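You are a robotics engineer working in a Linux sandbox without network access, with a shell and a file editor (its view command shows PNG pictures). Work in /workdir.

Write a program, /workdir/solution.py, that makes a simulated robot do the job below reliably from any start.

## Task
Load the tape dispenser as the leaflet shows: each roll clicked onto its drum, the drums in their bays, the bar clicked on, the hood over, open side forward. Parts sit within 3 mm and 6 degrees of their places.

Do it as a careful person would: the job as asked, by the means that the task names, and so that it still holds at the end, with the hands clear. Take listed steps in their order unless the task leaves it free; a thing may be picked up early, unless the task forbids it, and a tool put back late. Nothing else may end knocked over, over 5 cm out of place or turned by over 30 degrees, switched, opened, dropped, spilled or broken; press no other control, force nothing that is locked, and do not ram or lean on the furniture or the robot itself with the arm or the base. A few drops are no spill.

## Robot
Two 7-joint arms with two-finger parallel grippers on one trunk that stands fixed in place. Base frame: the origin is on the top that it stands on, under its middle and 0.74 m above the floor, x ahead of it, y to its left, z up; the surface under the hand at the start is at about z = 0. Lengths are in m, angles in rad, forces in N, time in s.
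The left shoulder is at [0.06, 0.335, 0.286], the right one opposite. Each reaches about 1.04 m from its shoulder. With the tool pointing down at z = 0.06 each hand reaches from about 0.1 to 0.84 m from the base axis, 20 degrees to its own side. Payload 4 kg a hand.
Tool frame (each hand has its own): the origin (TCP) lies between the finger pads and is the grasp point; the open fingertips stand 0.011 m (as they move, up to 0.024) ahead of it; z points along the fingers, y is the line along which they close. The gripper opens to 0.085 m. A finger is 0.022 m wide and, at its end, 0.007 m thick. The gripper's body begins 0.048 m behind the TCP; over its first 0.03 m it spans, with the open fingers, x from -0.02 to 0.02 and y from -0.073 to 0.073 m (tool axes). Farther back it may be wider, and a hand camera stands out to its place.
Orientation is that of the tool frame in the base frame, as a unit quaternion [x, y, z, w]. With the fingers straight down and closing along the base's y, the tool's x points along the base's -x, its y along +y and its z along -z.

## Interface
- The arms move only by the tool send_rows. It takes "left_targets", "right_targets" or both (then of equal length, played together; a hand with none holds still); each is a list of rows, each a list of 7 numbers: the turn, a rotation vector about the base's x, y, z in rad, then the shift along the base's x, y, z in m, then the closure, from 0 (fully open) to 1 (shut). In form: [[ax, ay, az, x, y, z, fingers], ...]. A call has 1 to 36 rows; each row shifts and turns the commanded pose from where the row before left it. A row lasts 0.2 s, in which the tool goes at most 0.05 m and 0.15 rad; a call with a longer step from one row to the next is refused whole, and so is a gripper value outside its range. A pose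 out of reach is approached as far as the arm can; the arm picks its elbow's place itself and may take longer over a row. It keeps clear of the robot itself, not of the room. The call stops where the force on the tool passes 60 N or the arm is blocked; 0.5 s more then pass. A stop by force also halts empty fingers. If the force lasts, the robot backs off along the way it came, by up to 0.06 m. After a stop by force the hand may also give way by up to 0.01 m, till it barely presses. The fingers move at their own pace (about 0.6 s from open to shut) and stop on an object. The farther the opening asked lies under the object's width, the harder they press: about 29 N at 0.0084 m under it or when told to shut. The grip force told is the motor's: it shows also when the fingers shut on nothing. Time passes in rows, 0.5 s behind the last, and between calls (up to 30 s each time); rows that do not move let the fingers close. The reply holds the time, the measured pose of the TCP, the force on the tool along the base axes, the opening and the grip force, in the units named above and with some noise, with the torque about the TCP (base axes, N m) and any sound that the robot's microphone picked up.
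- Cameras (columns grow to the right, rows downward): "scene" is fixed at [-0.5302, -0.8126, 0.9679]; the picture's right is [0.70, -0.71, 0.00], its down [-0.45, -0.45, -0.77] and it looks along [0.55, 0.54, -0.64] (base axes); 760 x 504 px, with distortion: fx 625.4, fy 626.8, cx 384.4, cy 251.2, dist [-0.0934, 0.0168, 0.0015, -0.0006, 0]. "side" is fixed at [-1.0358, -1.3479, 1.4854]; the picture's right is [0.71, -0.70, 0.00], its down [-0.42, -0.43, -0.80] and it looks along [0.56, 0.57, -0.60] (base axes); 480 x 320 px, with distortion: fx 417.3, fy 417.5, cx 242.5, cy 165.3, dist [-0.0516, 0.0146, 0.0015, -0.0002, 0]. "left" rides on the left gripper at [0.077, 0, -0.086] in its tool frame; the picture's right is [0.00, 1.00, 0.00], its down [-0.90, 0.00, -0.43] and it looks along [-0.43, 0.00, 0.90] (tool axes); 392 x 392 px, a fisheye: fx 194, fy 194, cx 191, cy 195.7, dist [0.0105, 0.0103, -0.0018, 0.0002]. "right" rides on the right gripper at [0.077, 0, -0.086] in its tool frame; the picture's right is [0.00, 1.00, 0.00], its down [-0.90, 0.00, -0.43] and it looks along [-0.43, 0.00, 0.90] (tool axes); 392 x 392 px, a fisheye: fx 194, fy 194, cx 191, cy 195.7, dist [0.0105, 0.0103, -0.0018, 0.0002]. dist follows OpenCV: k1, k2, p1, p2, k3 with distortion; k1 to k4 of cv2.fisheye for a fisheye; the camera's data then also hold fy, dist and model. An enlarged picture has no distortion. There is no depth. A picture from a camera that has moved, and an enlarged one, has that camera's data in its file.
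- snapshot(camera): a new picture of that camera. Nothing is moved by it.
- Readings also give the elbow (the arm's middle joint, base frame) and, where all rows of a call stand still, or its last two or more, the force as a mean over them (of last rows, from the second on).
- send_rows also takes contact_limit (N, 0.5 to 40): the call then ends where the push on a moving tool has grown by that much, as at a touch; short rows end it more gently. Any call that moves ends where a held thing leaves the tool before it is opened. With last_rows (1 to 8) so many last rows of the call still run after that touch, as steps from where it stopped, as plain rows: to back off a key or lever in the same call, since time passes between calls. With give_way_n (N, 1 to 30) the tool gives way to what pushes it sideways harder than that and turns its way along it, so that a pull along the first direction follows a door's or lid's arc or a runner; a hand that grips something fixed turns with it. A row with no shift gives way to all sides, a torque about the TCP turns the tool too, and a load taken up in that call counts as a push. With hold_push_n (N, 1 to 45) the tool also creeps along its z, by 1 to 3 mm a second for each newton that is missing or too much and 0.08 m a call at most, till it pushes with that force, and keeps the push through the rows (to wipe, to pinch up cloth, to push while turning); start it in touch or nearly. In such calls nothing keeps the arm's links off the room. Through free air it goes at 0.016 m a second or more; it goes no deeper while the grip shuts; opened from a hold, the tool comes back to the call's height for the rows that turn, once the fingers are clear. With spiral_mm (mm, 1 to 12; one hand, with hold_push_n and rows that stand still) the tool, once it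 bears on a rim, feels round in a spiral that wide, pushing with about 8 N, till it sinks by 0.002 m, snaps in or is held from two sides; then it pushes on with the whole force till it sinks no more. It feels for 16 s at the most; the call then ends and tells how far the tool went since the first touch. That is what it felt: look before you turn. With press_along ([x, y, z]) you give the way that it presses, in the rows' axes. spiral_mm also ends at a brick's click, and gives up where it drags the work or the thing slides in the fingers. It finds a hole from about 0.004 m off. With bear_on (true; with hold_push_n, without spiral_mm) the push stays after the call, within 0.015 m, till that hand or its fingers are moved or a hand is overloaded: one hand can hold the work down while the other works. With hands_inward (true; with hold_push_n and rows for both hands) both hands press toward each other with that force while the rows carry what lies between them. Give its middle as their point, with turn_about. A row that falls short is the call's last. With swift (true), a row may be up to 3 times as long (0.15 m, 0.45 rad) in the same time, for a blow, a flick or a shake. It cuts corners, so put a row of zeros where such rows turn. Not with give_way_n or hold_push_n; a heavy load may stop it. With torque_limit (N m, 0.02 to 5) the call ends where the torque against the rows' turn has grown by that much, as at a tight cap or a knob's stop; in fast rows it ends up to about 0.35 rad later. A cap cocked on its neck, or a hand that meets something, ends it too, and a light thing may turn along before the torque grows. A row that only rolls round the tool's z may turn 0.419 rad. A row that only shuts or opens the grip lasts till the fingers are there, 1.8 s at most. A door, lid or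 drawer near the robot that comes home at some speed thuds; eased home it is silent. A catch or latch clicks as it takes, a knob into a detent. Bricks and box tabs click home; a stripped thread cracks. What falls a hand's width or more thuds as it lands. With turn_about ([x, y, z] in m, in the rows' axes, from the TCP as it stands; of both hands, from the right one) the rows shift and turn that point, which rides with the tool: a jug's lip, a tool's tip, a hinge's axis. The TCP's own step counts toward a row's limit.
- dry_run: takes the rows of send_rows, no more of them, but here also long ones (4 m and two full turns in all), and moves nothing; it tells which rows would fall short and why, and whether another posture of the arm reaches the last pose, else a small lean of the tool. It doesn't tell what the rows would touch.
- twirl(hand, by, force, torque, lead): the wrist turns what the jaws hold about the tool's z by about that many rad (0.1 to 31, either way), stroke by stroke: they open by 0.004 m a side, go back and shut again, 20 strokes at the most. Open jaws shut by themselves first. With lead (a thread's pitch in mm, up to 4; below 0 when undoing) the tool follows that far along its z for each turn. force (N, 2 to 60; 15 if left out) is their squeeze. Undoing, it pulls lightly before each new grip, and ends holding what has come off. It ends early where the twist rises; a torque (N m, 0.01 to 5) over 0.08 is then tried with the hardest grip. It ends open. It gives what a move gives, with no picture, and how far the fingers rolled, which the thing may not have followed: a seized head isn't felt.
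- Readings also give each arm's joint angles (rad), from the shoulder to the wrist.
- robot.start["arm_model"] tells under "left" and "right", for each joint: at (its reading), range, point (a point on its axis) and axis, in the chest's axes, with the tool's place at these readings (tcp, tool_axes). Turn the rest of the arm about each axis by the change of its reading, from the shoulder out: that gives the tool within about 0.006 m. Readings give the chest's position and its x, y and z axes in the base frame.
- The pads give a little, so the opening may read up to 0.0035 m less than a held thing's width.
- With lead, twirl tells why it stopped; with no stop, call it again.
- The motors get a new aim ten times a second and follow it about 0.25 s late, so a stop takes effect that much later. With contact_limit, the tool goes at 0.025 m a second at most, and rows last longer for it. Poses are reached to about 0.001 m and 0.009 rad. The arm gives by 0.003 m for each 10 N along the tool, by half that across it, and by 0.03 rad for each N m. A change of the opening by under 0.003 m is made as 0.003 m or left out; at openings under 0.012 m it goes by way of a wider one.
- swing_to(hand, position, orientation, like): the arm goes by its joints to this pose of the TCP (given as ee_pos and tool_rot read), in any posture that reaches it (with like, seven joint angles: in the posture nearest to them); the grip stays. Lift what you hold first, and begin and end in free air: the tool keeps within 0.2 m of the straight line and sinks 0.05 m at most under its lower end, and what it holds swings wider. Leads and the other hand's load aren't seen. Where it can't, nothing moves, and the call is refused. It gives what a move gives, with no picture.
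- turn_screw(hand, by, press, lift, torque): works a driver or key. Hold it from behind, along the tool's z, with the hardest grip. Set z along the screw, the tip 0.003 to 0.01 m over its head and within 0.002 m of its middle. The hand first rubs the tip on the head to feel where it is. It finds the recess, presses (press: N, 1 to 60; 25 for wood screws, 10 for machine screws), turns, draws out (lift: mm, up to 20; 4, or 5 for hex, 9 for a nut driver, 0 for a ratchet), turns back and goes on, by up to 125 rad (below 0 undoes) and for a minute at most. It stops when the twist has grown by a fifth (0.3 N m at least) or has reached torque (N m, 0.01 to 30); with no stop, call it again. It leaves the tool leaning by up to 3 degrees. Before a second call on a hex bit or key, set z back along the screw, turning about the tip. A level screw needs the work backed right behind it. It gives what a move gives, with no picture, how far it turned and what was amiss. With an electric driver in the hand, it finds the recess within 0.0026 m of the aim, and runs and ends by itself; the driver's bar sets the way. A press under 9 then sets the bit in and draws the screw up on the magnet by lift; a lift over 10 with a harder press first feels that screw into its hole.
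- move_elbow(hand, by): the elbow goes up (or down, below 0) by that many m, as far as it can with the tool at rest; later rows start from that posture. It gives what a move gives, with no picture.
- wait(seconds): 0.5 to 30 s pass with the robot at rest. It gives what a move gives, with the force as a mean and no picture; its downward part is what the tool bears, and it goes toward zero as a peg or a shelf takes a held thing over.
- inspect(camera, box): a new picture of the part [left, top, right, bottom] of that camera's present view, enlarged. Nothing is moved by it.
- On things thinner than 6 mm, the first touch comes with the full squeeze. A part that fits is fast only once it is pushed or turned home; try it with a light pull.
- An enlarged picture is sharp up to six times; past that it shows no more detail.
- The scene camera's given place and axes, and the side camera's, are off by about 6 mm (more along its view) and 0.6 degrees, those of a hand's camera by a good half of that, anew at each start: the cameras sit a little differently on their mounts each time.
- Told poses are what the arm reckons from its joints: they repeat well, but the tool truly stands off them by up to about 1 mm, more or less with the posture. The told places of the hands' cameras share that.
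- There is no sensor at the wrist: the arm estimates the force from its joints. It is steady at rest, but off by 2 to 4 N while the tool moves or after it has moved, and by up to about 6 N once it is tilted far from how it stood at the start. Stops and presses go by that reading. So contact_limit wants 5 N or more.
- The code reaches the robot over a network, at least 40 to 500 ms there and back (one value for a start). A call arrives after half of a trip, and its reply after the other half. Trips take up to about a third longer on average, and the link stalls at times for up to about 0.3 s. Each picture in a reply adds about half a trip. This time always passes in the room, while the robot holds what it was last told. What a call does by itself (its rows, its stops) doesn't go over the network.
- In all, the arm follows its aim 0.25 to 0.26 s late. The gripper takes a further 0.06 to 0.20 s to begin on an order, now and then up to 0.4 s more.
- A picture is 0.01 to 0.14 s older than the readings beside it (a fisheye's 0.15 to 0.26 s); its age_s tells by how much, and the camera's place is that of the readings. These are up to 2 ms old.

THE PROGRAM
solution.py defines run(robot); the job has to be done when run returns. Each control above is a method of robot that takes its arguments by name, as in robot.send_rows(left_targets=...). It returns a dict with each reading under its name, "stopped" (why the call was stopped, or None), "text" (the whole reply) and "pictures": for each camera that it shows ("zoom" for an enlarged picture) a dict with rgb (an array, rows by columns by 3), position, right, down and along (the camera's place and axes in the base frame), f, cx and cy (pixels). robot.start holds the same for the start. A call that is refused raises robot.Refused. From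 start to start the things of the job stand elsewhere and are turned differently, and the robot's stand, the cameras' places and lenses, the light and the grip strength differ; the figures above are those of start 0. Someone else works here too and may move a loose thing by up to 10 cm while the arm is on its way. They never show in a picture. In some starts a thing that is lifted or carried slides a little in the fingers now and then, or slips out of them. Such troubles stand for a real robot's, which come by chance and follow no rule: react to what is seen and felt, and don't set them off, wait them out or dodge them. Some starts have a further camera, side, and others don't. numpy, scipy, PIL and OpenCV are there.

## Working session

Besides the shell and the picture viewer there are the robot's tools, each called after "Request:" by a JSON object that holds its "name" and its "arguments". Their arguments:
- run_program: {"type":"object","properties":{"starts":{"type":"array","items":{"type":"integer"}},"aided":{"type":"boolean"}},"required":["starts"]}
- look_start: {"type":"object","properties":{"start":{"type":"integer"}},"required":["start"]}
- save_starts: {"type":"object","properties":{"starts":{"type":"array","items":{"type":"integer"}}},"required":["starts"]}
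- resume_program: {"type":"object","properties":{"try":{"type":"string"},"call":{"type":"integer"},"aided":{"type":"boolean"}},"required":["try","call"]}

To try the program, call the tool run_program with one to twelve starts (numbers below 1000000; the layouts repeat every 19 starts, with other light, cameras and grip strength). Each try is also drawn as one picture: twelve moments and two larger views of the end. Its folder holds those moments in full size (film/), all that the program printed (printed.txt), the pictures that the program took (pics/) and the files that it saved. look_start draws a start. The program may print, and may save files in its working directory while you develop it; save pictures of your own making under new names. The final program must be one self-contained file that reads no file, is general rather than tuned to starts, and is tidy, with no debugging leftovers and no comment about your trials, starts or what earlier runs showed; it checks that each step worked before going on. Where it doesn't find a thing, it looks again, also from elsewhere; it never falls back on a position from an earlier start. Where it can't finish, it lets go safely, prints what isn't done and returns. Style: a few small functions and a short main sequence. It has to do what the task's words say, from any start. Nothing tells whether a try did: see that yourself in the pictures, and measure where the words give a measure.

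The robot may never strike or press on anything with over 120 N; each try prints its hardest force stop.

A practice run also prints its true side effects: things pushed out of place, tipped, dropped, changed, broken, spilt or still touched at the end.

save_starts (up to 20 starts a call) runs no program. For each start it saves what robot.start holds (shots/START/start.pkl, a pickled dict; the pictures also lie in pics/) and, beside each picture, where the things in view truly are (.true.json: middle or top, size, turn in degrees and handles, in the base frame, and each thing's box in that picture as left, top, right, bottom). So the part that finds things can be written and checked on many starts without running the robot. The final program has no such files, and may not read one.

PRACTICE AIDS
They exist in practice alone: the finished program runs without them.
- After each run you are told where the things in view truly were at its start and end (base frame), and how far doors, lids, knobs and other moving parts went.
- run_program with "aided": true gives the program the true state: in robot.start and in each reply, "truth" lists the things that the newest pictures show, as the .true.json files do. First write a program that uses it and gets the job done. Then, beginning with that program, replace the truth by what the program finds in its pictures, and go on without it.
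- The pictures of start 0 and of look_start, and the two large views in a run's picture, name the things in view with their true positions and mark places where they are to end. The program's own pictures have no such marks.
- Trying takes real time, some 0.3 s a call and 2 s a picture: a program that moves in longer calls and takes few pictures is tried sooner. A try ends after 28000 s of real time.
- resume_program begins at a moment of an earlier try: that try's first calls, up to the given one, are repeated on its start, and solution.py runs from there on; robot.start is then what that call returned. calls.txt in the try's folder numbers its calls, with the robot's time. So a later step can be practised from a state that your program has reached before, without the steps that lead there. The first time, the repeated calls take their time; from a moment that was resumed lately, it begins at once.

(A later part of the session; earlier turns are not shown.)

```bash
cd /workdir; wc -l src/*.py; cat src/h_job.py
```

```text
   298 src/a_shapes.py
   112 src/b_arm.py
   163 src/c_vision.py
   139 src/d_search.py
   145 src/e_things.py
   289 src/f_hand.py
   476 src/g_look.py
   592 src/h_job.py
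  2214 total
# ---------------------------------------------------------------- picking and placing

LIFT = 0.13
REGRASP_COST = 5.0
PICK_WAYS = (0.05 * Z, LIFT * Z)
NUDGES = np.array([(0, 0, 0), (1, 0, 0), (-1, 0, 0), (0, 1, 0), (0, -1, 0), (2, 0.7, 0), (-2, -0.7, 0),
                   (-0.7, 2, 0), (0.7, -2, 0)]) * MM


def grasp_costs(hand, thing):
    """For each grasp, the cost of taking the thing from where it lies, and the posture over it."""
    tools = thing.pose @ np.array([grasp.tool for grasp in thing.grasps])
    usable = (tools[:, 2, 2] < -0.3) & (np.abs(tools[:, 2, 1]) < 0.2)
    cost, joints = np.full(len(tools), np.inf), np.zeros((len(tools), 7))
    room = Room(hand, [thing], other_arm=False)
    for opening in {grasp.opening for grasp in thing.grasps}:
        some = usable & [grasp.opening == opening for grasp in thing.grasps]
        if some.any():
            cost[some], joints[some] = room.rate(tools[some], hand_balls(opening), PICK_WAYS)
    return cost + [grasp.cost + 1.3 * thing.slips * grasp.within for grasp in thing.grasps], joints


def off_diagonal(drum, tools):
    """0 where the fingers close midway between a drum's spokes, 1 where they close along a spoke."""
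    closing = tools[..., :3, 1] @ drum.pose[:3, :3]
    return (closing[..., 0] ** 2 - closing[..., 1] ** 2) ** 2


def goal_costs(hand, thing, grasps, goal):
    """Costs and postures, by grasp and by pose of the goal, of bringing the thing there."""
    tools = (goal.base.pose @ np.array(goal.poses))[None] @ np.array([grasp.tool for grasp in grasps])[:, None]
    cost, joints = np.full(tools.shape[:2], np.inf), np.zeros((*tools.shape[:2], 7))
    room, ways = Room(hand, [thing], other_arm=False), (goal.stages[0] / 2 * Z, goal.stages[0] * Z)
    least = -4 * MM if len(grasps) == 1 else -1 * MM
    for opening in {grasp.opening for grasp in grasps}:
        some = (tools[..., 2, 2] < -0.3) & np.array([[grasp.opening == opening] for grasp in grasps])
        if some.any():
            cost[some], joints[some] = room.rate(tools[some], hand_balls(opening - 4 * MM), ways, least)
    return cost + 10 * thing.soft * off_diagonal(goal.base, tools), joints


def reaching_costs(hand, thing, pose, grasps, giver_balls=MAST[:0]):
    """For each grasp, the cost of coming to the thing along the fingers, and the posture before it."""
    room = Room(hand, [thing], other_arm=False, extra=giver_balls)
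    tools = pose @ np.array([grasp.tool for grasp in grasps])
    cost, joints = np.full(len(tools), np.inf), np.zeros((len(tools), 7))
    for opening in {grasp.opening for grasp in grasps}:
        some = np.array([grasp.opening == opening and (grasp.in_air or not len(giver_balls)) for grasp in grasps])
        if some.any():
            cost[some], joints[some] = room.rate(tools[some], hand_balls(opening), (-0.045 * Z, -0.09 * Z),
                                                 least=8 * MM, in_tool=True, upright=0.1)
    return cost + [grasp.cost for grasp in grasps], joints


def direct_costs(bench, thing, goal):
    return {hand: goal_costs(hand, thing, thing.grasps, goal)[0].min(1) for hand in bench.hands}


def detour_cost(hand, direct):
    """The cost of going on to the goal with a new grasp, of the other hand or of the same."""
    return min(REGRASP_COST + direct[hand.other].min(), 2 * REGRASP_COST + direct[hand].min())


def onward_costs(bench, thing, goal):
    """By hand and grasp, the cost of going on to the goal, if there is one."""
    if goal is None:
        return dict.fromkeys(bench.hands, 0)
    direct = direct_costs(bench, thing, goal)
    return {hand: np.minimum(direct[hand], detour_cost(hand, direct)) for hand in bench.hands}


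def best_pick(bench, thing, onward):
    """The cheapest way to take the thing: its cost, the hand, the grasp and the posture over it."""
    choices = []
    for hand in bench.hands:
        cost, joints = grasp_costs(hand, thing)
        cost += onward[hand]
        choices.append((cost.min(), hand, thing.grasps[cost.argmin()], joints[cost.argmin()]))
    return min(choices, key=lambda choice: choice[0])


def cost_if(bench, supposed, thing, goal):
    """What it would cost to take a thing to its goal, if some things lay in other poses or were gone."""
    real = {moved: moved.pose for moved in supposed}
    for moved in supposed:
        moved.pose = supposed[moved]
    cost = best_pick(bench, thing, onward_costs(bench, thing, goal))[0]
    for moved in supposed:
        moved.pose = real[moved]
    return cost


def approach(bench, hand, thing, grasp, way, distances):
    """Comes to a grasp from one side, looking at the thing at each distance."""
    for distance in distances:
        expected = thing.pose
        hand.reach(frame(distance * way) @ thing.pose @ grasp.tool, speed=0.015)
        seen = locate(bench, hand, thing, KNOWN * (2, 2, 2, 2, 2, 3), LOOSE, TUMBLED)
        if not seen or apart(expected, thing.pose)[0] > 3 * MM + 0.1 * distance:
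            thing.sure = False
            hand.shunned += [hand.pose] * (thing.clarity < 1)
            raise Trouble(f"the {thing.name} isn't where it was")
    hand.reach(frame(0.016 * way) @ thing.pose @ grasp.tool)
    hand.reach(thing.pose @ grasp.tool, speed=0.004, contact_limit=7)


def close_in(bench, hand, thing, grasp, way, distances):
    approach(bench, hand, thing, grasp, way, distances)
    hand.take_hold(thing, grasp)


def slide_ends(hand, count=1500):
    """Tool poses in the open to which the load can be slid over the table in one straight move, the nearest first."""
    room, carried, spot = Room(hand), hand.carried(), hand.pose[:3, 3]
    slides = RANDOM.uniform(-1, 1, (count, 2, 3)) * [(0.22, 0.22, 0), (0, 0, 2)]
    joints, gaps = np.tile(hand.joints, (count, 1)), room.gaps(hand.joints[None], carried)[0]
    for share in np.linspace(0, 1, 13)[1:] ** 1.5:
        tools = frame(spot + share * slides[:, 0], share * slides[:, 1]) @ frame(-spot) @ hand.pose
        reached, fine = hand.chain.solve(tools, joints)
        least, gaps = np.minimum(gaps - MM, 0.012), room.gaps(reached, carried)[0]
        free = fine & (gaps > least) & (np.abs(reached - joints).max(1) < 0.5)
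        if not free.any():
            return []
        slides, tools, joints, gaps = slides[free], tools[free], reached[free], gaps[free]
    order = np.argsort(np.linalg.norm(slides[:, 0] + 0.05 * slides[:, 1], axis=1) - 3 * gaps)
    return [tools[k] for k in order
            if gaps[k] > 0.02 and hand.bench.on_table(carry(tools[k] @ hand.grip, hand.load.middle), 0.16)]


def slide_clear(bench, hood, goal):
    """Slides a toppled hood by a side wall to where its knob can be taken."""
    grasps, choices = wall_grasps(), []
    for hand in bench.hands:
        cost, joints = reaching_costs(hand, hood, hood.pose, grasps)
        choices.append((cost.min(), hand, grasps[cost.argmin()], joints[cost.argmin()]))
    cost, hand, grasp, joints = min(choices, key=lambda choice: choice[0])
    hood.sure = False
    if cost == np.inf:
        raise Trouble("no way to get hold of the hood")
    hand.set_opening(grasp.opening)
    travel(hand, joints)
    close_in(bench, hand, hood, grasp, -(hood.pose @ grasp.tool)[:3, 2], (0.09, 0.035))
    hand.shunned.append(hand.pose)
    if ends := slide_ends(hand)[:60:3]:
        end = min(ends, key=lambda tool: cost_if(bench, {hood: tool @ hand.grip}, hood, goal))
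        hand.move(end, speed=0.005, contact_limit=12)
    hand.let_go(grasp.opening)
    hand.reach(hand.pose @ frame(-0.09 * Z), speed=0.012)
    rise(bench)


def push_plans(bench, bar, goal):
    """Ways to push the bar along its length: the cost, the hand, the grasp, the posture over it and the stroke."""
    for end, length in itertools.product(QUARTERS[::2], (0.06, 0.09, 0.13)):
        grasps = [grasp._replace(tool=end @ grasp.tool) for grasp in bar_pushes()]
        tools = bar.pose @ np.array([grasp.tool for grasp in grasps])
        ahead = -(bar.pose @ end)[:3, 0] * (1, 1, 0)
        track = bar.centre + np.outer(np.arange(0.09, 0.1 + length, 3 * MM), ahead)
        ways = (*np.outer(np.linspace(0.2, 1, 5), length * ahead), length * ahead + 0.05 * Z, *PICK_WAYS)
        pushed = {bar: frame(length * ahead) @ bar.pose}
        hood_gone = {**pushed, bench.things["hood"]: None}
        onward = min(cost_if(bench, pushed, bar, goal), 10 + cost_if(bench, hood_gone, bar, goal), 40) + 20 * length
        for hand in bench.hands:
            room = Room(hand, [bar], other_arm=False)
            free = room.things.query(track)[0].min() > 4 * MM and room.body.query(track)[0].min() > 0.07
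            if free and bench.on_table(track[-1], 0.04):
                cost, joints = room.rate(tools, hand_balls(0), ways, least=1.5 * MM)
                cost += np.where(tools[:, 2, 2] < -0.8, [grasp.cost for grasp in grasps], np.inf)
                yield cost.min() + onward, hand, grasps[cost.argmin()], joints[cost.argmin()], length * ahead


def push_clear(bench, bar, goal):
    """Pushes the bar out from beside a thing, to where there is room for the fingers."""
    plans = [plan for plan in push_plans(bench, bar, goal) if plan[0] < np.inf]
    bar.sure = False
    if not plans:
        raise Trouble("no way to get hold of the bar")
    _, hand, grasp, joints, stroke = min(plans, key=lambda plan: plan[0])
    hand.set_opening(grasp.opening)
    travel(hand, joints)
    approach(bench, hand, bar, grasp, Z, (LIFT, 0.04))
    start = hand.pose[:3, 3]
    hand.move(frame(stroke) @ hand.pose, speed=0.004, contact_limit=10)
    bar.pose = frame(hand.pose[:3, 3] - start - 0.01 * unit(stroke)) @ bar.pose
    hand.move(frame(-6 * MM * unit(stroke)) @ hand.pose, speed=0.004)
    hand.reach(raised(hand.pose, LIFT), speed=0.012)


def pick(bench, thing, goal):
    """Takes a thing up. If it is hemmed in, takes up the part that is in the way, or gets the thing clear."""
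    cost, hand, grasp, joints = best_pick(bench, thing, onward_costs(bench, thing, goal))
    if cost == np.inf:
        for other in bench.parts():
            if goal and other not in (thing, goal.base) and cost_if(bench, {other: None}, thing, goal) < np.inf:
                return pick(bench, other, None)
        if thing.lies_toppled(thing.pose):
            return slide_clear(bench, thing, goal)
        if thing.kind == "bar":
            return push_clear(bench, thing, goal)
        thing.sure = False
        raise Trouble(f"no way to carry the {thing.name} to its place")
    hand.set_opening(grasp.opening)
    travel(hand, joints)
    close_in(bench, hand, thing, grasp, Z, (LIFT, 0.04))
    bench.sounds = ""
    hand.reach(raised(hand.pose, 0.02), speed=0.005)
    hand.reach(raised(hand.pose, LIFT - 0.02), speed=0.015)
    if thing.kind == "hood" and thing.pose[2, 2] < 0.9:
        locate_swung(bench, hand)


def meeting_poses(giver):
    """Tool poses in which a hand holds its load out to the other."""
    toward = np.sign(giver.other.chain.points[0, 1])
    poses = []
    for x, y, z in itertools.product((0.27, 0.38, 0.5), (-0.16, 0, 0.16), (0.24, 0.36)):
        for bearing, slope in itertools.product((40, 80), (0, 45, 80)):
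            pointing = carry(spin(toward * bearing * DEG) @ spin(slope * DEG, Y), X)
            poses += [axes_frame(unit(np.cross(Z, pointing)), pointing, (x, y, z)) @ roll for roll in QUARTERS]
    return np.array(poses)


def meeting_posture(giver, onward):
    """The posture in which a hand's load is best taken over by the other hand."""
    tools, plans = meeting_poses(giver), []
    room = Room(giver, other_arm=False)
    cost, joints = room.rate(tools, giver.carried(), (-0.07 * Z,), least=0.03, in_tool=True, upright=0.1)
    for k in np.argsort(cost + RANDOM.uniform(0, 0.7, len(cost))):
        if cost[k] == np.inf or len(plans) > 24 and min(plan[0] for plan in plans) < np.inf:
            break
        posture = giver.chain.solve(tools[k:k + 1], joints[k])[0]
        body = giver.chain.balls(posture, hand_balls(giver.opening))[0]
        taking = reaching_costs(giver.other, giver.load, tools[k] @ giver.grip, giver.load.grasps, body)[0]
        plans.append((cost[k] + (taking + onward).min(), posture[0]))
    total, posture = min(plans, key=lambda plan: plan[0], default=(np.inf, None))
    if total == np.inf:
        raise Trouble(f"no way to pass the {giver.load.name} from hand to hand")
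    return posture


def hand_over(bench, giver, goal):
    thing, taker = giver.load, giver.other
    onward = onward_costs(bench, thing, goal)[taker]
    posture = meeting_posture(giver, onward)
    travel(giver, posture)
    locate_load(bench, giver)
    cost, joints = reaching_costs(taker, thing, thing.pose, thing.grasps, giver.body())
    k = np.argmin(cost + onward)
    grasp, meeting = thing.grasps[k], giver.pose
    try:
        if cost[k] + onward[k] == np.inf:
            raise Trouble(f"the {thing.name} is held out badly")
        taker.set_opening(grasp.opening)
        if not follow(taker, joints[k]):
            travel(taker, joints[k])
            if not follow(giver, posture):
                raise Trouble("the hands can't meet")
        close_in(bench, taker, thing, grasp, -(thing.pose @ grasp.tool)[:3, 2], (0.09, 0.035))
    except Trouble:
        giver.shunned.append(meeting)
        if np.linalg.norm(taker.pose[:3, 3] - thing.centre) < 0.1:
            taker.move(taker.pose @ frame(-0.07 * Z), speed=0.012)
        raise
    giver.let_go(giver.width + 0.02)
    giver.reach(giver.pose @ frame(-0.07 * Z), speed=0.012)


def held_grasp(hand):
    return hand.grasp._replace(tool=inverse(hand.grip))


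def sink(hand, target, slack):
    """Goes down till something is touched; tells whether the tool came within slack of the target."""
    for limit in (6, 8):
        hand.move(raised(target, -1 * MM), speed=0.0025, contact_limit=limit)
        hand.check_load()
        if hand.pose[2, 3] - target[2, 3] < slack:
            return True
    return False


def take_aim(bench, hand, goal, place, first):
    """Looks at the load and at its base, and lines them up; gives the tool's pose for the place."""
    if not locate_load(bench, hand) and first:
        raise Trouble(f"the {hand.load.name} can't be made out in the hand")
    if not locate_base(bench, hand, goal.base) and first:
        goal.base.sure = False
        raise Trouble(f"the {goal.base.name} isn't where it was")
    target = goal.base.pose @ place @ inverse(hand.grip)
    for _ in range(3):
        off = carry(target @ hand.grip, hand.load.probes) - carry(hand.load.pose, hand.load.probes)
        if np.abs(off[:, :2]).max() > 0.45 * MM:
            hand.move(raised(target, -off[:, 2].mean()), speed=0.005)
    return target


def lower(bench, hand, goal, place):
    """Lowers the load stage by stage. Where it catches on an edge, it is tried a little to the side."""
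    stages, nudges = list(goal.stages[1:]), list(NUDGES)
    hand.reach(raised(goal.base.pose @ place @ inverse(hand.grip), goal.stages[0]))
    while stages:
        target = take_aim(bench, hand, goal, frame(nudges[0]) @ place, stages[0] == goal.stages[1])
        height = hand.pose[2, 3]
        if sink(hand, raised(target, stages[0]), goal.slack):
            stages.pop(0)
            continue
        hand.move(raised(hand.pose, min(height - hand.pose[2, 3], 0.014)), speed=0.005)
        nudges.pop(0)
        if not nudges:
            hand.shunned.append(hand.pose)
            raise Trouble(f"the {hand.load.name} catches on something")


def back_off(hand, grasp):
    hand.let_go(grasp.opening - 4 * MM)
    hand.reach(raised(hand.pose, 0.03), speed=0.006)
    hand.reach(raised(hand.pose, 0.065))


def put(bench, hand, goal):
    """Sets the load in its place, lets go, and looks where it has come to lie."""
    thing, grasp = hand.load, held_grasp(hand)
    cost, joints = goal_costs(hand, thing, [grasp], goal)
    k = np.argmin(cost[0])
    travel(hand, joints[0, k])
    lower(bench, hand, goal, goal.poses[k])
    if grasp.within:
        sink(hand, raised(hand.pose, 10 * MM - 2 * thing.middle[2]), 4 * MM)
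    thing.sure = False
    back_off(hand, grasp)
    thing.pose = goal.base.pose @ goal.poses[k]
    falls = (9 * MM - 2 * thing.middle[2], -2 * MM) if thing.soft else (0,)
    thing.sure = locate(bench, hand, thing, KNOWN * (1, 1, 2, 4, 4, 4), LOOSE, TUMBLED, TUMBLED, heights=falls)


def free_places(bench, thing, rest):
    """Some poses on the table, in the leaflet's frame, and how much room the thing has in each."""
    spots = lattice(np.arange(-0.5, 0.51, 0.04), np.arange(-0.5, -0.17, 0.04), 0)
    places = np.array([frame(spot) @ turn @ rest for spot in spots for turn in yaws(45)])
    taken = [carry(t.pose, t.shape.skin) for t in bench.things.values() if t.pose is not None and t is not thing]
    taken += [hand.chain.column[:, :3] for hand in bench.hands] + [MAST[:1, :3]]
    outlines = carry(bench.things["leaflet"].pose @ places, thing.probes[::3])
    room = cKDTree(np.vstack(taken)[:, :2]).query(outlines[..., :2], distance_upper_bound=0.1)[0].min(1).clip(0, 0.1)
    best = np.argsort(-room * RANDOM.uniform(0.3, 1, len(room)))[:300]
    return places[best], room[best]


def set_down(bench, hand, goal=None):
    """Lays the load on a free part of the table, from where it can be taken on to the goal.

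    Tells whether there is such a place.
    """
    thing, grasp, leaflet = hand.load, held_grasp(hand), bench.things["leaflet"]
    rest = thing.rests[0][0] @ max(thing.twins, key=lambda twin: (thing.pose @ twin)[2, 2])
    if goal is None and (rest @ grasp.tool)[2, 2] > -0.3:
        rest = thing.shape.on_table(spin(np.pi, X) @ hand.grip)
    places, room = free_places(bench, thing, rest)
    cost, joints = (values[0] for values in goal_costs(hand, thing, [grasp], Goal(leaflet, places, (LIFT,), 0)))
    cost += 8 * np.exp(-room / 0.03) + 3 * apart(leaflet.pose @ places, thing.pose)[0]
    tried = [k for k in np.argsort(cost + RANDOM.uniform(0, 2, len(cost)))[:16] if cost[k] < np.inf]
    if not tried:
        return False
    k = min(tried, key=lambda k: cost[k] + 2 * cost_if(bench, {thing: leaflet.pose @ places[k]}, thing, goal))
    travel(hand, joints[k])
    locate_load(bench, hand)
    target = leaflet.pose @ places[k] @ inverse(hand.grip)
    hand.reach(raised(target, 0.06))
    sink(hand, raised(target, -4 * MM), 7 * MM)
    back_off(hand, grasp)
    thing.sure = locate(bench, hand, thing, LYING, TUMBLED)
    return True


def rise(bench):
    """Takes both hands up out of the things."""
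    for hand in bench.hands:
        lowest = carry(hand.pose, hand.carried()[:, :3])[:, 2].min()
        if lowest < bench.floor:
            hand.move(raised(hand.pose, bench.floor + 0.01 - lowest), speed=0.012)


def offsets(thing, goal):
    """How far the thing is from the nearest pose of the goal: sideways, upward, and in angle."""
    places = goal.base.pose @ np.array(goal.poses)
    shift, angle = thing.centre - carry(places, thing.middle), apart(places, thing.pose)[1]
    k = np.argmin(np.linalg.norm(shift, axis=1) + 0.03 * angle)
    if len(goal.poses) > 8:
        angle[k] = np.arccos(np.clip(places[k, :3, 2] @ thing.pose[:3, 2], -1, 1))
    return np.linalg.norm(shift[k, :2]), shift[k, 2], angle[k]


def is_at(thing, goal, side=3 * MM, height=2.8 * MM, angle=5 * DEG):
    return thing.sure and bool(np.all(np.abs(offsets(thing, goal)) < (side, height, angle)))


def pass_on(bench, hand, goal, stuck):
    """Puts the load in its place, or takes it anew where that is the better way."""
    thing = hand.load
    cost = goal_costs(hand, thing, [held_grasp(hand)], goal)[0].min()
    needs_turning = thing.kind == "drum" or thing.kind == "bar" and hand.grip[2, 2] > -0.3
    if cost < detour_cost(hand, direct_costs(bench, thing, goal)) + 1 and not stuck:
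        put(bench, hand, goal)
    elif needs_turning or not set_down(bench, hand, goal):
        hand_over(bench, hand, goal)


def bring(bench, thing, goal, done):
    """Works on a thing till it is in its place, whatever it takes: finding, picking, passing, putting."""
    setbacks = 0
    for _ in range(24):
        holder = next((hand for hand in bench.hands if hand.load), None)
        try:
            if holder and holder.load is not thing:
                set_down(bench, holder)
            elif not goal.base.sure:
                find(bench, goal.base)
                if goal.base.pose[2, 2] < 0.97:
                    raise Missing(f"the {goal.base.name} has fallen over")
            elif holder:
                pass_on(bench, holder, goal, setbacks % 4 == 3)
            elif lost := [part for part in (thing, *bench.parts()) if not part.sure]:
                find(bench, lost[0])
            elif not done():
                pick(bench, thing, goal)
            else:
                return
            setbacks += setbacks % 4 == 3
        except Missing:
            raise
        except Trouble as trouble:
            print(f"{trouble}; trying again")
            setbacks += 1
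            rise(bench)
    raise Trouble(f"the {thing.name} wouldn't go into its place")


def touch(bench, thing, base, place, presses):
    """Sets the fingertips on a thing; gives the hand, and how far over its place the thing was felt."""
    tools, choices = base.pose @ place @ np.array([grasp.tool for grasp in presses]), []
    for hand in bench.hands:
        room = Room(hand, [thing, base], other_arm=False)
        cost, joints = room.rate(tools, hand_balls(presses[0].opening), PICK_WAYS)
        cost += [grasp.cost for grasp in presses] + 0.3 * thing.soft * off_diagonal(base, tools)
        choices.append((cost.min(), hand, presses[cost.argmin()], joints[cost.argmin()]))
    cost, hand, grasp, joints = min(choices, key=lambda choice: choice[0])
    if cost == np.inf:
        raise Trouble(f"no way to press on the {thing.name}")
    hand.set_opening(grasp.opening)
    travel(hand, joints)
    hand.reach(raised(hand.pose, -0.05))
    if not locate_base(bench, hand, base):
        base.sure = thing.sure = False
        raise Trouble(f"the {base.name} isn't where it was")
    target = base.pose @ place @ grasp.tool
    hand.reach(raised(target, 0.045))
    sink(hand, raised(target, -6 * MM), 10 * MM)
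    return hand, hand.pose[2, 3] - target[2, 3]


def press(bench, thing, base, place, presses):
    """Presses a thing home on its base; tells whether it clicked."""
    hand, _ = touch(bench, thing, base, place, presses)
    for force in (24, 34, 42):
        if "snap" not in bench.sounds:
            hand.send([np.zeros(6)] * 5, hold_push_n=force, press_along=[0, 0, -1])
    hand.reach(raised(hand.pose, 0.09))
    return "snap" in bench.sounds


def insist(bench, step, *arguments):
    """Does a step, and does it again if it goes wrong."""
    for tries_left in range(3, -1, -1):
        try:
            return step(bench, *arguments)
        except Trouble as trouble:
            if not tries_left:
                raise
            print(f"{trouble}; beginning the step anew")
            clear_hands(bench)


def clear_hands(bench):
    rise(bench)
    for hand in bench.hands:
        for _ in range(3):
            try:
                if hand.load:
                    set_down(bench, hand)
            except Trouble as trouble:
                print(trouble)
            rise(bench)


# ---------------------------------------------------------------- the job

IN_HOLE = (5 * MM, 6 * MM, 6 * DEG)


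def hole_goal(board, x):
    places = [frame((x * MM, 0, HOLE_FLOOR * MM)) @ turn for turn in yaws(15)]
    return Goal(board, places, (0.11, 0.018, 0), 3 * MM)


def stand_in_board(bench, drum, roll, presses):
    """Sees to it that the drum stands in a hole of the board where the roll can be pressed on."""
    board, choices = bench.things["board"], []
    for thing in (board, drum, roll):
        if not thing.sure:
            find(bench, thing)
    for x in HOLES_X:
        goal = hole_goal(board, x)
        hole, there = board.pose @ goal.poses[0], is_at(drum, goal, *IN_HOLE)
        if there or all(np.linalg.norm((t.centre - hole[:3, 3])[:2]) > 0.075 for t in bench.parts() if t is not drum):
            tools = hole @ np.array([grasp.tool for grasp in presses])
            cost = min(Room(hand, [drum, roll], False).rate(tools, hand_balls(presses[0].opening), PICK_WAYS)[0].min()
                       for hand in bench.hands)
            choices.append((min(cost, 50) - 4 * there, x))
    if not choices:
        raise Trouble("no hole of the board is free")
    goal = hole_goal(board, min(choices)[1])
    bring(bench, drum, goal, lambda: is_at(drum, goal, *IN_HOLE))


def load_drum(bench, colour):
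    """Clicks the roll onto its drum, which from then on count as one thing."""
    width = ROLL_WIDTH[colour]
    drum, roll, loaded = map(bench.things.get, (f"{colour} drum", f"{width} mm roll", f"loaded {colour} drum"))
    stand_in_board(bench, drum, roll, rim_presses(width))
    places = [frame((ROLL_SEAT + width - 8) * MM * Z) @ turn @ twin for turn in yaws(15) for twin in roll.twins]
    goal = Goal(drum, places, (0.1, 0.016, 0), 4 * MM)
    bring(bench, roll, goal, lambda: is_at(roll, goal, 5.5 * MM, width * MM, 13 * DEG))
    if not press(bench, roll, drum, np.eye(4), rim_presses(width)):
        drum.sure = roll.sure = bench.things["board"].sure = False
        raise Trouble(f"the {roll.name} didn't click")
    loaded.pose, loaded.sure, loaded.identified = drum.pose, True, True
    for part in (drum, roll):
        part.pose, part.sure = None, False


def fill_bay(bench, colour):
    half = (ROLL_SEAT + ROLL_WIDTH[colour] / 2) * MM
    seat = frame((BAY_X[colour] * MM - half, AXLE_Y * MM, AXLE_Z * MM), np.pi / 2 * Y)
    goal = Goal(bench.things["dispenser"], [seat @ turn for turn in yaws(10)], (0.11, 0.026, 0), 2.5 * MM)
    loaded = bench.things[f"loaded {colour} drum"]
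    if not loaded.identified:
        load_drum(bench, colour)
    bring(bench, loaded, goal, lambda: loaded.seated or is_at(loaded, goal))
    loaded.seated = True


def fit_bar(bench):
    """Clicks the bar on. Its faces look alike, but it clicks only the right way up."""
    bar, seat = bench.things["bar"], frame((0, POST_Y * MM, (POST_Z + 6) * MM))
    goal = Goal(bench.things["dispenser"], [seat @ turn for turn in QUARTERS[::2]], (0.085, 0.02, 0), 6 * MM)
    bring(bench, bar, goal, lambda: is_at(bar, goal, height=6 * MM))
    if not press(bench, bar, goal.base, raised(seat, 6 * MM), bar_presses()):
        bar.pose = bar.pose @ bar.twins[1]
        raise Trouble("the bar didn't click, and is to be turned over")
    goal.base.shape.join(bar.shape, seat)
    bar.pose, bar.sure = None, False


def feels_seated(bench, hood):
    """Feels for the top of the knob, as pictures of the clear hood can't tell whether it stands on a lug."""
    hand, height = touch(bench, hood, hood, np.eye(4), knob_presses())
    hood.pose = raised(hood.pose, height)
    hand.reach(raised(hand.pose, 0.09))
    return carry(hood.pose, KNOB_TOP * MM * Z)[2] < (PLATE_Z + KNOB_TOP + 2) * MM


def fit_hood(bench):
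    """Puts the hood over, once any drum that had to make room for a dropped part is back in its bay."""
    for colour in ROLL_WIDTH:
        fill_bay(bench, colour)
    hood, seat = bench.things["hood"], frame((0, AXLE_Y * MM, PLATE_Z * MM))
    goal = Goal(bench.things["dispenser"], [seat], (0.12, 0.078, 0.014, -0.005), 7.5 * MM)
    bring(bench, hood, goal, lambda: is_at(hood, goal, 5 * MM, 9 * MM, 6 * DEG) and feels_seated(bench, hood))


def run(robot):
    bench = Bench(robot)
    steps = {"finding the dispenser": (get_bearings,), "finding the parts": (survey,),
             **{f"the {colour} drum with its roll": (fill_bay, colour) for colour in ROLL_WIDTH},
             "the bar": (fit_bar,), "the hood": (fit_hood,)}
    for name in list(steps):
        try:
            insist(bench, *steps[name])
        except Trouble as trouble:
            print(f"Giving up: {trouble}. Not done: {', '.join(steps)}.")
            break
        del steps[name]
    clear_hands(bench)
```

```bash
cd /workdir; cat dev/pusht.py; sed -n 1,145p src/e_things.py; grep -n "def dispenser" -A25 src/a_shapes.py; grep -n "def bar" -A14 src/a_shapes.py; cat dev/tops.py | head -60
```

```text
exec(open('/workdir/dev/tops.py').read())
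import time
b=bench_at('068_start149',1e9 if 0 else 690); bar=b.things['bar']; d=b.things['dispenser']
print({n:t.pose is not None for n,t in b.things.items()})
seat=frame((0, POST_Y * MM, (POST_Z + 6) * MM)); goal = Goal(d, [seat @ turn for turn in QUARTERS[::2]], (0.085, 0.02, 0), 6 * MM)
for x,y,z,a,r in ((-6,-103,8,-5,90),(0,-95,6,0,0),(20,96,6,2,0),(115,0,6,90,0),(0,-50,20,0,0),(0,-58,22,0,90)):
    bar.pose=d.pose@frame(np.array([x,y,z])*MM,a*DEG*Z)@spin(r*DEG,X); t=time.time()
    print((x,y,z,a,r),'now',cost_if(b,{},bar,goal),[(round(float(p[0]),1),p[1].side,(p[4]@d.pose[:3,:3]*1000).round()[:2].tolist()) for p in push_plans(b,bar,goal) if p[0]<np.inf],round(time.time()-t,1))
# ---------------------------------------------------------------- the things and how they are held

class Grasp(namedtuple("Grasp", "tool width opening cost in_air")):
    """The tool's pose in a thing's frame, and how wide the fingers stand when they hold and when they come.

    in_air tells whether it will do for taking the thing from the other hand.
    """

    @property
    def within(self):
        return self.width > self.opening


# Poses in the frame of a base thing, the heights over them through which a load is lowered,
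# and how far over such a height it may come to rest.
Goal = namedtuple("Goal", "base poses stages slack")


def yaws(step):
    return [spin(angle * DEG) for angle in range(0, 360, step)]


def pinches(point, into, closing, width, opening, tilts, copies, cost=0.0):
    """Grasps with the lowest corner of the pads at a point (mm), leaning by these degrees."""
    grasps = []
    for tilt, across in itertools.product(sorted({*tilts, *-np.array(tilts)}), (closing, -closing)):
        z = carry(spin(tilt * DEG, across), into)
        x = np.cross(across, z)
        lead = PAD_HALF * np.sign(tilt) * (x - np.cross(across, into) * max(0, 1 - abs(tilt) / 45))
        tool = axes_frame(across, z, np.array(point) * MM + lead - tip_reach(width * MM) * z)
        grasps += [Grasp(copy @ tool, width * MM, opening * MM, cost + 0.6 * (tilt / 45) ** 2, tilt == 0)
                   for copy in copies]
    return grasps


def stub_grasps(width):
    half_turn = yaws(15)[:12]
    return (pinches((0, 0, ROLL_SEAT + width + 2), -Z, Y, 10, 28, (0, 15, 30, 45, 58, 70), half_turn)
            + pinches((0, 0, 8), Z, Y, 10, 28, (0, 30), half_turn))


def face_grasps(width):
    copies = [quarter @ spin(turn * DEG) for quarter in QUARTERS for turn in (35, 45, 55)]
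    return pinches((30, 0, ROLL_SEAT + width / 2), -X, Z, width, width + 14, (0,), copies)


def roll_grasps(width):
    """By the wall; or, if it is deep enough, on the backs of the fingers, which keeps the roll round."""
    flips = [np.eye(4), frame((0, 0, width * MM), np.pi * X)]
    turns = [turn @ flip for turn in yaws(15) for flip in flips]
    by_wall = pinches((0, 41.7, max(2, width - 26)), -Z, Y, 8.3, 17, (0, 15, 30, 45, 58), turns, 3)
    within = pinches((0, 0, width - 12), -Z, Y, 56, 46, (0, 15, 30), turns[:24]) if width > 15 else []
    return by_wall + [grasp._replace(in_air=False) for grasp in within]


def rim_presses(width):
    return pinches((0, 0, ROLL_SEAT + width), -Z, Y, 74, 74, (0, 15, 30, 45), yaws(15)[:12])


def bar_presses():
    """With the fingers side by side along the bar, or shut and across it."""
    return (pinches((0, 0, 0), -Z, X, 4, 4, (0, 15, 30), [np.eye(4)])
            + pinches((0, 0, 0), -Z, Y, 0, 0, (0, 15, 30, 45), [np.eye(4)], 0.5))


def bar_pushes():
    """With the shut fingers behind one end of the bar, whichever face it lies on."""
    flips = [np.eye(4), spin(np.pi, X)]
    return [grasp for side in (0, -7, 7) for point, into in (((106, side, -3), -Z), ((106, 5, side), Y))
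            for grasp in pinches(point, into, X, 0, 0, (0, 15, 30), flips, abs(side) / 10)]


def knob_presses():
    return pinches((0, 0, KNOB_TOP), -Z, Y, 0, 0, (0, 15, 30, 45), yaws(15)[:12])


def knob_grasps():
    """From above; or nearly across the knob, for a hood that has toppled."""
    across = pinches((0, 6, 127), carry(spin(-15 * DEG, X), Y), X, 19, 36, (0,), QUARTERS[::2], 2)
    return pinches((0, 0, 118), -Z, Y, 19, 36, (0, 15, 30, 45, 58), yaws(15)[:12]) + across


def wall_grasps():
    """By the foot of a side wall, for sliding a hood that has toppled."""
    return pinches((90.5, 0, 18), Z, X, 3, 30, (30, 45, 58), QUARTERS[::2])


def bar_grasps():
    flips = [np.eye(4), spin(np.pi, X)]
    tilts = (0, 15, 30, 45)
    flat = [pinches((x, 0, -3), -Z, Y, 16, 29, tilts, flips, abs(x) / 20) for x in (0, -25, 25, -45, 45)]
    on_edge = [pinches((x, 5, 0), Y, Z, 12, 29, tilts, flips, 1) for x in (-50, 50)]
    return sum(flat + on_edge, [])


class Thing:
    """A thing's model, the ways it can lie (tilt, turn and period in degrees), and where it is.

    Pinched is its shape in a hard grip, and toppled its shape as it shows when it has fallen over.
    Its twins are the turns after which it looks the same.
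    """

    def __init__(self, name, shape, rests, grasps=(), soft=False, pinched=None, toppled=None):
        self.name, self.kind, self.shape, self.grasps = name, name.split()[-1], shape, list(grasps)
        self.soft, self.pinched, self.toppled, self.sided = soft, pinched, toppled, name in ("dispenser", "hood")
        self.rests = [(shape.on_table(spin(tilt * DEG, X) @ spin(turn * DEG)), period * DEG)
                      for tilt, turn, period in rests]
        self.middle = (shape.skin.min(0) + shape.skin.max(0)) / 2
        self.probes = shape.skin[thinned(shape.skin, np.ptp(shape.skin, axis=0).max() / 8)]
        self.twins = [np.eye(4)]
        if self.kind in ("roll", "bar"):
            self.twins.append(frame(2 * self.middle * Z, np.pi * X))
        self.pose, self.last_pose, self.missed_at, self.sure = None, np.eye(4), None, False
        self.identified, self.seated, self.clarity, self.slips = False, False, 1.0, 0

    @property
    def centre(self):
        return carry(self.pose, self.middle)

    def lies_toppled(self, pose):
        return self.toppled is not None and abs(pose[2, 2]) < 0.5 and pose[2, 3] < 0.09

    def model(self, pose):
        return self.toppled if self.lies_toppled(pose) else self.shape


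def make_things():
    things = [Thing("leaflet", leaflet_shape(), [(0, 0, 360)]),
              Thing("carton", carton_shape(), [(0, 0, 180)]),
              Thing("dispenser", dispenser_shape(), [(0, 0, 360)]),
              Thing("board", board_shape(), [(0, 0, 180)]),
              Thing("hood", hood_shape(), [(0, 0, 180), (90, 0, 360)], knob_grasps(), toppled=hood_shape(True)),
              Thing("bar", bar_shape(), [(0, 0, 180), (90, 0, 180)], bar_grasps())]
    for colour, width in ROLL_WIDTH.items():
        fallen = [(tilt, 45, 360) for tilt in (19, 98, 148)]
        wheel = [(tilt, turn, 360) for tilt in (19, 90, 162) for turn in (0, 45)]
        things += [Thing(f"{colour} drum", drum_shape(colour), [(0, 0, 90), (180, 0, 90), *fallen],
                         [grasp._replace(in_air=True) for grasp in stub_grasps(width)]),
                   Thing(f"{width} mm roll", roll_shape(width), [(0, 0, 1), (90, 0, 180)], roll_grasps(width),
                         soft=True),
                   Thing(f"loaded {colour} drum", loaded_shape(colour), [(0, 0, 90), (180, 0, 90), *wheel],
                         stub_grasps(width) + face_grasps(width), pinched=loaded_shape(colour, 0.1))]
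    return {thing.name: thing for thing in things}


219:def dispenser_shape():
220-    pieces = [box(-105, 105, -86, 86, 0, PLATE_Z)]
221-    for x, web in ((-81, (-7, 0)), (-39, (-1.5, 1.5)), (15, (-1.5, 1.5)), (81, (0, 7))):
222-        for side in (-1, 1):
223-            outline = ((5.4, PLATE_Z), (36, PLATE_Z), (17, 84), (10.4, 84), (5.4, 76))
224-            pieces.append(slab(x - 7, x + 7, [(AXLE_Y + side * y, z) for y, z in outline]))
225-        pieces.append(box(x - 7, x + 7, AXLE_Y - 5.4, AXLE_Y + 5.4, PLATE_Z, 65))
226-        pieces.append(box(x + web[0], x + web[1], AXLE_Y - 5.4, AXLE_Y + 5.4, 65, 76))
227-    for side in (-1, 1):
228-        pieces.append(peg(side * POST_X, POST_Y, 6, PLATE_Z, POST_Z))
229-        pieces.append(peg(side * POST_X, POST_Y, 2.7, POST_Z, 62))
230-        pieces += [box(side * 88 - 10, side * 88 + 10, y - 2, y + 2, PLATE_Z, 20) for y in (-42, 74.5)]
231-    dots = {"yellow": -61, "red": -12, "blue": 49}
232-    paint = {"teal": lattice(range(-96, 97, 24), (-78, -34, 16, 64), PLATE_Z)}
233-    return Shape(pieces, paint, rings=[(x, -51, 8.5, PLATE_Z) for x in dots.values()], step=4)
234-
235-
236-def drum_pieces(width):
237-    top = ROLL_SEAT + width
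238-    spoke = slab(-2, 2, ((0, ROLL_SEAT), (37.5, ROLL_SEAT), (37.5, top - 4), (34.5, top), (0, top)))
239-    arms = [carry(turn, piece) for turn in QUARTERS for piece in (spoke, box(-5, 5, 0, 43, 10, ROLL_SEAT))]
240-    return [peg(0, 0, 5, 0, top + 13), peg(0, 0, 10, 10, top)] + arms
241-
242-
243-def drum_paint(colour):
244-    top = ROLL_SEAT + ROLL_WIDTH[colour]
267:def bar_shape():
268-    return Shape([box(-88, 88, -8, 8, -6, 6)], {"steel": lattice(range(-56, 57, 14), [0], 6)},
269-                 rings=[(x, 0, 3.6, z) for x in (-POST_X, POST_X) for z in (-6, 6)])
270-
271-
272-KNOB = [peg(0, 0, 11.5, 112, 115), peg(0, 0, 9.5, 115, KNOB_TOP)]
273-
274-
275-def hood_shape(toppled=False):
276-    """Of the clear sheets, only some edges show reliably: the lid's, or if it has toppled the side walls'."""
277-    lid = [box(x, x + length, -55, 55, 111.9, 112) for x, length in ((-92, 184), (-89, 178))]
278-    sides = [box(x, x + 3, -55, 55, 0, 112) for x in (-92, 89)]
279-    return Shape(KNOB, {"black": [*circle(0, 0, 4, 132, 6), *circle(0, 0, 4, 122, 6)]},
280-                 drawn=KNOB + (sides if toppled else lid), clear=[box(-92, 92, -55, 55, 0, 112)], step=8)
281-
exec(open('/workdir/dev/fitlib.py').read())
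import json,types
def bench_at(run,t):
    d=glob.glob(f'/workdir/runs/{run}*')[0]; S=stream(d+'/state.pkl'); start=S[0]; st=[s for s in S[1:] if s['clock']<=t][-1]
    start={**start,'pictures':{c:{**p,'rgb':np.zeros(p['rgb'],np.uint8)} for c,p in start['pictures'].items()}}
    b=Bench(types.SimpleNamespace(start=start)); b.mounts.update(st['mounts']); b.floor=st['floor']
    for n,(p,s) in st['things'].items(): b.things[n].pose,b.things[n].sure,b.things[n].identified=p,s,True
    return b
def wide(run,b,t,n=4):
    d=glob.glob(f'/workdir/runs/{run}*')[0]
    pc=[c for c in (l.split() for l in open(d+'/calls.txt')) if c[3] in('snapshot','inspect')]
    files=[f for f in sorted(glob.glob(d+'/pics/*.png'),key=lambda f:int(f.split('/')[-1].split('_')[0])) if not f.split('/')[-1].startswith('000')]
    out=[]
    for c,f in [(c,f) for c,f in zip(pc,files) if float(c[1])>t and 'zoom' not in f][:n]:
        p=json.load(open(f[:-4]+'.json')); p['rgb']=cv2.imread(f)[:,:,::-1].copy(); cam=f[:-4].split('_')[-1]; h=b.hands[SIDES.index(cam)]
        body=np.vstack([MAST,*[k.chain.column for k in b.hands],placed_balls(camera_pose(p)@inverse(h.eye),hand_balls(0.03))])
        out.append(View(p,cam,b.mounts,body))
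    return out
def first_fit_truth(run,name,t):
    d=glob.glob(f'/workdir/runs/{run}*')[0]
    n=next(int(l.split()[1][4:]) for l in open(d+'/log.txt') if 'fit#' in l and name in l and float(l.split()[0])>t+15)
    return next(f for f in fits(run) if f['n']==n)['truth']
CASES=[('059_start111',1043.1),('059_start118',1919.5),('062_start120',224.3),('062_start120',299.8),('062_start121',246.7),('062_start123',222.7),('062_start124',242.3),('062_start125',299.5),('062_start125',363.6),('062_start126',213.6),('062_start127',259.3)]
```

```bash
cd /workdir; ls runs/071_start157 runs/071_start161; tail -5 runs/071_start161/log.txt; tail -5 runs/071_start157/log.txt; cat dev/barrun.py
```

```text
runs/071_start157:
calls.txt
f001.jpg
f002.jpg
f003.jpg
f004.jpg
f005.jpg
f006.jpg
f007.jpg
f008.jpg
f009.jpg
f010.jpg
f011.jpg
f012.jpg
f013.jpg
f014.jpg
f015.jpg
f016.jpg
f017.jpg
f018.jpg
f019.jpg
f020.jpg
f021.jpg
f022.jpg
f023.jpg
f024.jpg
f025.jpg
f026.jpg
f027.jpg
f028.jpg
f029.jpg
f030.jpg
f031.jpg
f032.jpg
f033.jpg
f034.jpg
f035.jpg
f036.jpg
f037.jpg
f038.jpg
f039.jpg
f040.jpg
f041.jpg
f042.jpg
f043.jpg
f044.jpg
f045.jpg
f046.jpg
f047.jpg
f048.jpg
f049.jpg
f050.jpg
f051.jpg
f052.jpg
f053.jpg
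f054.jpg
f055.jpg
f056.jpg
f057.jpg
f058.jpg
f059.jpg
f060.jpg
f061.jpg
f062.jpg
f063.jpg
f064.jpg
f065.jpg
f066.jpg
f067.jpg
f068.jpg
f069.jpg
f070.jpg
f071.jpg
f072.jpg
f073.jpg
f074.jpg
f075.jpg
f076.jpg
f077.jpg
f078.jpg
f079.jpg
f080.jpg
f081.jpg
f082.jpg
f083.jpg
f084.jpg
f085.jpg
f086.jpg
f087.jpg
f088.jpg
f089.jpg
f090.jpg
f091.jpg
f092.jpg
f093.jpg
f094.jpg
f095.jpg
f096.jpg
f097.jpg
f098.jpg
f099.jpg
f100.jpg
f101.jpg
f102.jpg
f103.jpg
f104.jpg
f105.jpg
f106.jpg
f107.jpg
f108.jpg
f109.jpg
f110.jpg
f111.jpg
f112.jpg
f113.jpg
f114.jpg
f115.jpg
f116.jpg
f117.jpg
f118.jpg
f119.jpg
f120.jpg
f121.jpg
f122.jpg
f123.jpg
f124.jpg
f125.jpg
f126.jpg
f127.jpg
f128.jpg
f129.jpg
f130.jpg
f131.jpg
f132.jpg
f133.jpg
f134.jpg
f135.jpg
f136.jpg
f137.jpg
f138.jpg
f139.jpg
f140.jpg
f141.jpg
f142.jpg
f143.jpg
f144.jpg
f145.jpg
f146.jpg
f147.jpg
f148.jpg
f149.jpg
f150.jpg
f151.jpg
f152.jpg
f153.jpg
f154.jpg
f155.jpg
f156.jpg
f157.jpg
f158.jpg
f159.jpg
f160.jpg
f161.jpg
f162.jpg
f163.jpg
f164.jpg
f165.jpg
f166.jpg
film
film.png
fits.pkl
log.txt
pics
printed.txt
solution.py
state.pkl

runs/071_start161:
calls.txt
f001.jpg
f002.jpg
f003.jpg
f004.jpg
f005.jpg
f006.jpg
f007.jpg
f008.jpg
f009.jpg
f010.jpg
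f011.jpg
f012.jpg
f013.jpg
f014.jpg
f015.jpg
f016.jpg
f017.jpg
f018.jpg
f019.jpg
f020.jpg
f021.jpg
f022.jpg
f023.jpg
f024.jpg
f025.jpg
f026.jpg
f027.jpg
f028.jpg
f029.jpg
f030.jpg
f031.jpg
f032.jpg
f033.jpg
f034.jpg
f035.jpg
f036.jpg
f037.jpg
f038.jpg
f039.jpg
f040.jpg
f041.jpg
f042.jpg
f043.jpg
f044.jpg
f045.jpg
f046.jpg
f047.jpg
f048.jpg
f049.jpg
f050.jpg
f051.jpg
f052.jpg
f053.jpg
f054.jpg
f055.jpg
f056.jpg
f057.jpg
f058.jpg
f059.jpg
f060.jpg
f061.jpg
f062.jpg
f063.jpg
f064.jpg
f065.jpg
f066.jpg
f067.jpg
f068.jpg
f069.jpg
f070.jpg
f071.jpg
f072.jpg
f073.jpg
f074.jpg
f075.jpg
f076.jpg
f077.jpg
f078.jpg
f079.jpg
f080.jpg
f081.jpg
f082.jpg
f083.jpg
f084.jpg
f085.jpg
f086.jpg
f087.jpg
f088.jpg
f089.jpg
f090.jpg
f091.jpg
f092.jpg
f093.jpg
f094.jpg
f095.jpg
f096.jpg
f097.jpg
f098.jpg
f099.jpg
f100.jpg
f101.jpg
f102.jpg
f103.jpg
f104.jpg
f105.jpg
f106.jpg
f107.jpg
f108.jpg
f109.jpg
f110.jpg
f111.jpg
f112.jpg
f113.jpg
f114.jpg
f115.jpg
f116.jpg
f117.jpg
f118.jpg
f119.jpg
f120.jpg
f121.jpg
f122.jpg
f123.jpg
f124.jpg
f125.jpg
f126.jpg
f127.jpg
f128.jpg
f129.jpg
f130.jpg
f131.jpg
f132.jpg
f133.jpg
f134.jpg
f135.jpg
f136.jpg
f137.jpg
f138.jpg
f139.jpg
f140.jpg
f141.jpg
f142.jpg
f143.jpg
f144.jpg
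f145.jpg
f146.jpg
f147.jpg
f148.jpg
f149.jpg
f150.jpg
f151.jpg
f152.jpg
f153.jpg
f154.jpg
f155.jpg
f156.jpg
f157.jpg
f158.jpg
f159.jpg
f160.jpg
f161.jpg
f162.jpg
f163.jpg
f164.jpg
f165.jpg
f166.jpg
f167.jpg
f168.jpg
f169.jpg
f170.jpg
f171.jpg
f172.jpg
f173.jpg
f174.jpg
f175.jpg
f176.jpg
f177.jpg
f178.jpg
f179.jpg
f180.jpg
f181.jpg
f182.jpg
f183.jpg
f184.jpg
f185.jpg
f186.jpg
f187.jpg
f188.jpg
f189.jpg
f190.jpg
f191.jpg
f192.jpg
film
film.png
fits.pkl
log.txt
pics
printed.txt
solution.py
state.pkl
    if _S['np']>(24 if _DROP else 14): raise RuntimeError('too many troubles')
                                       ^^^^^^^^^^^^^^^^^^^^^^^^^^^^^^^^^^^^^^^
RuntimeError: too many troubles

  713.2 END cpu 297.210181531 rss 363
    if _S['np']>(24 if _DROP else 14): raise RuntimeError('too many troubles')
                                       ^^^^^^^^^^^^^^^^^^^^^^^^^^^^^^^^^^^^^^^
RuntimeError: too many troubles

  238.9 END cpu 230.802829732 rss 360

def _wedge(b):
    bar,d=b.things['bar'],b.things['dispenser']
    gap=_R.uniform(1,7); x=_R.uniform(-10,10); s=_R.choice([-1,-1,1])
    for side in (s,-s):
        goal=Goal(d,[frame(np.array([x,side*(94+gap),23])*MM)@q for q in QUARTERS[::2]],(LIFT,),0)
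        if min(c.min() for c in direct_costs(b,bar,goal).values())<np.inf: break
    for _ in range(8):
        try:
            h=next((h for h in b.hands if h.load),None)
            if h and h.load is not bar: set_down(b,h)
            elif not bar.sure: find(b,bar)
            elif not h: pick(b,bar,goal)
            else:
                cost,joints=goal_costs(h,bar,[held_grasp(h)],goal); k=np.argmin(cost[0])
                if cost[0,k]==np.inf: hand_over(b,h,goal); continue
                travel(h,joints[0,k]); locate_load(b,h); h.reach(d.pose@goal.poses[k]@inverse(h.grip),speed=0.01)
                _log('DROP bar',side,gap); h.let_go(0.024); h.reach(raised(h.pose,0.13)); bar.sure=False; return
        except Trouble as t: print(t); rise(b)
def _run(robot):
    b=Bench(robot); insist(b,get_bearings); insist(b,survey); _wedge(b); insist(b,fit_bar); clear_hands(b)
```

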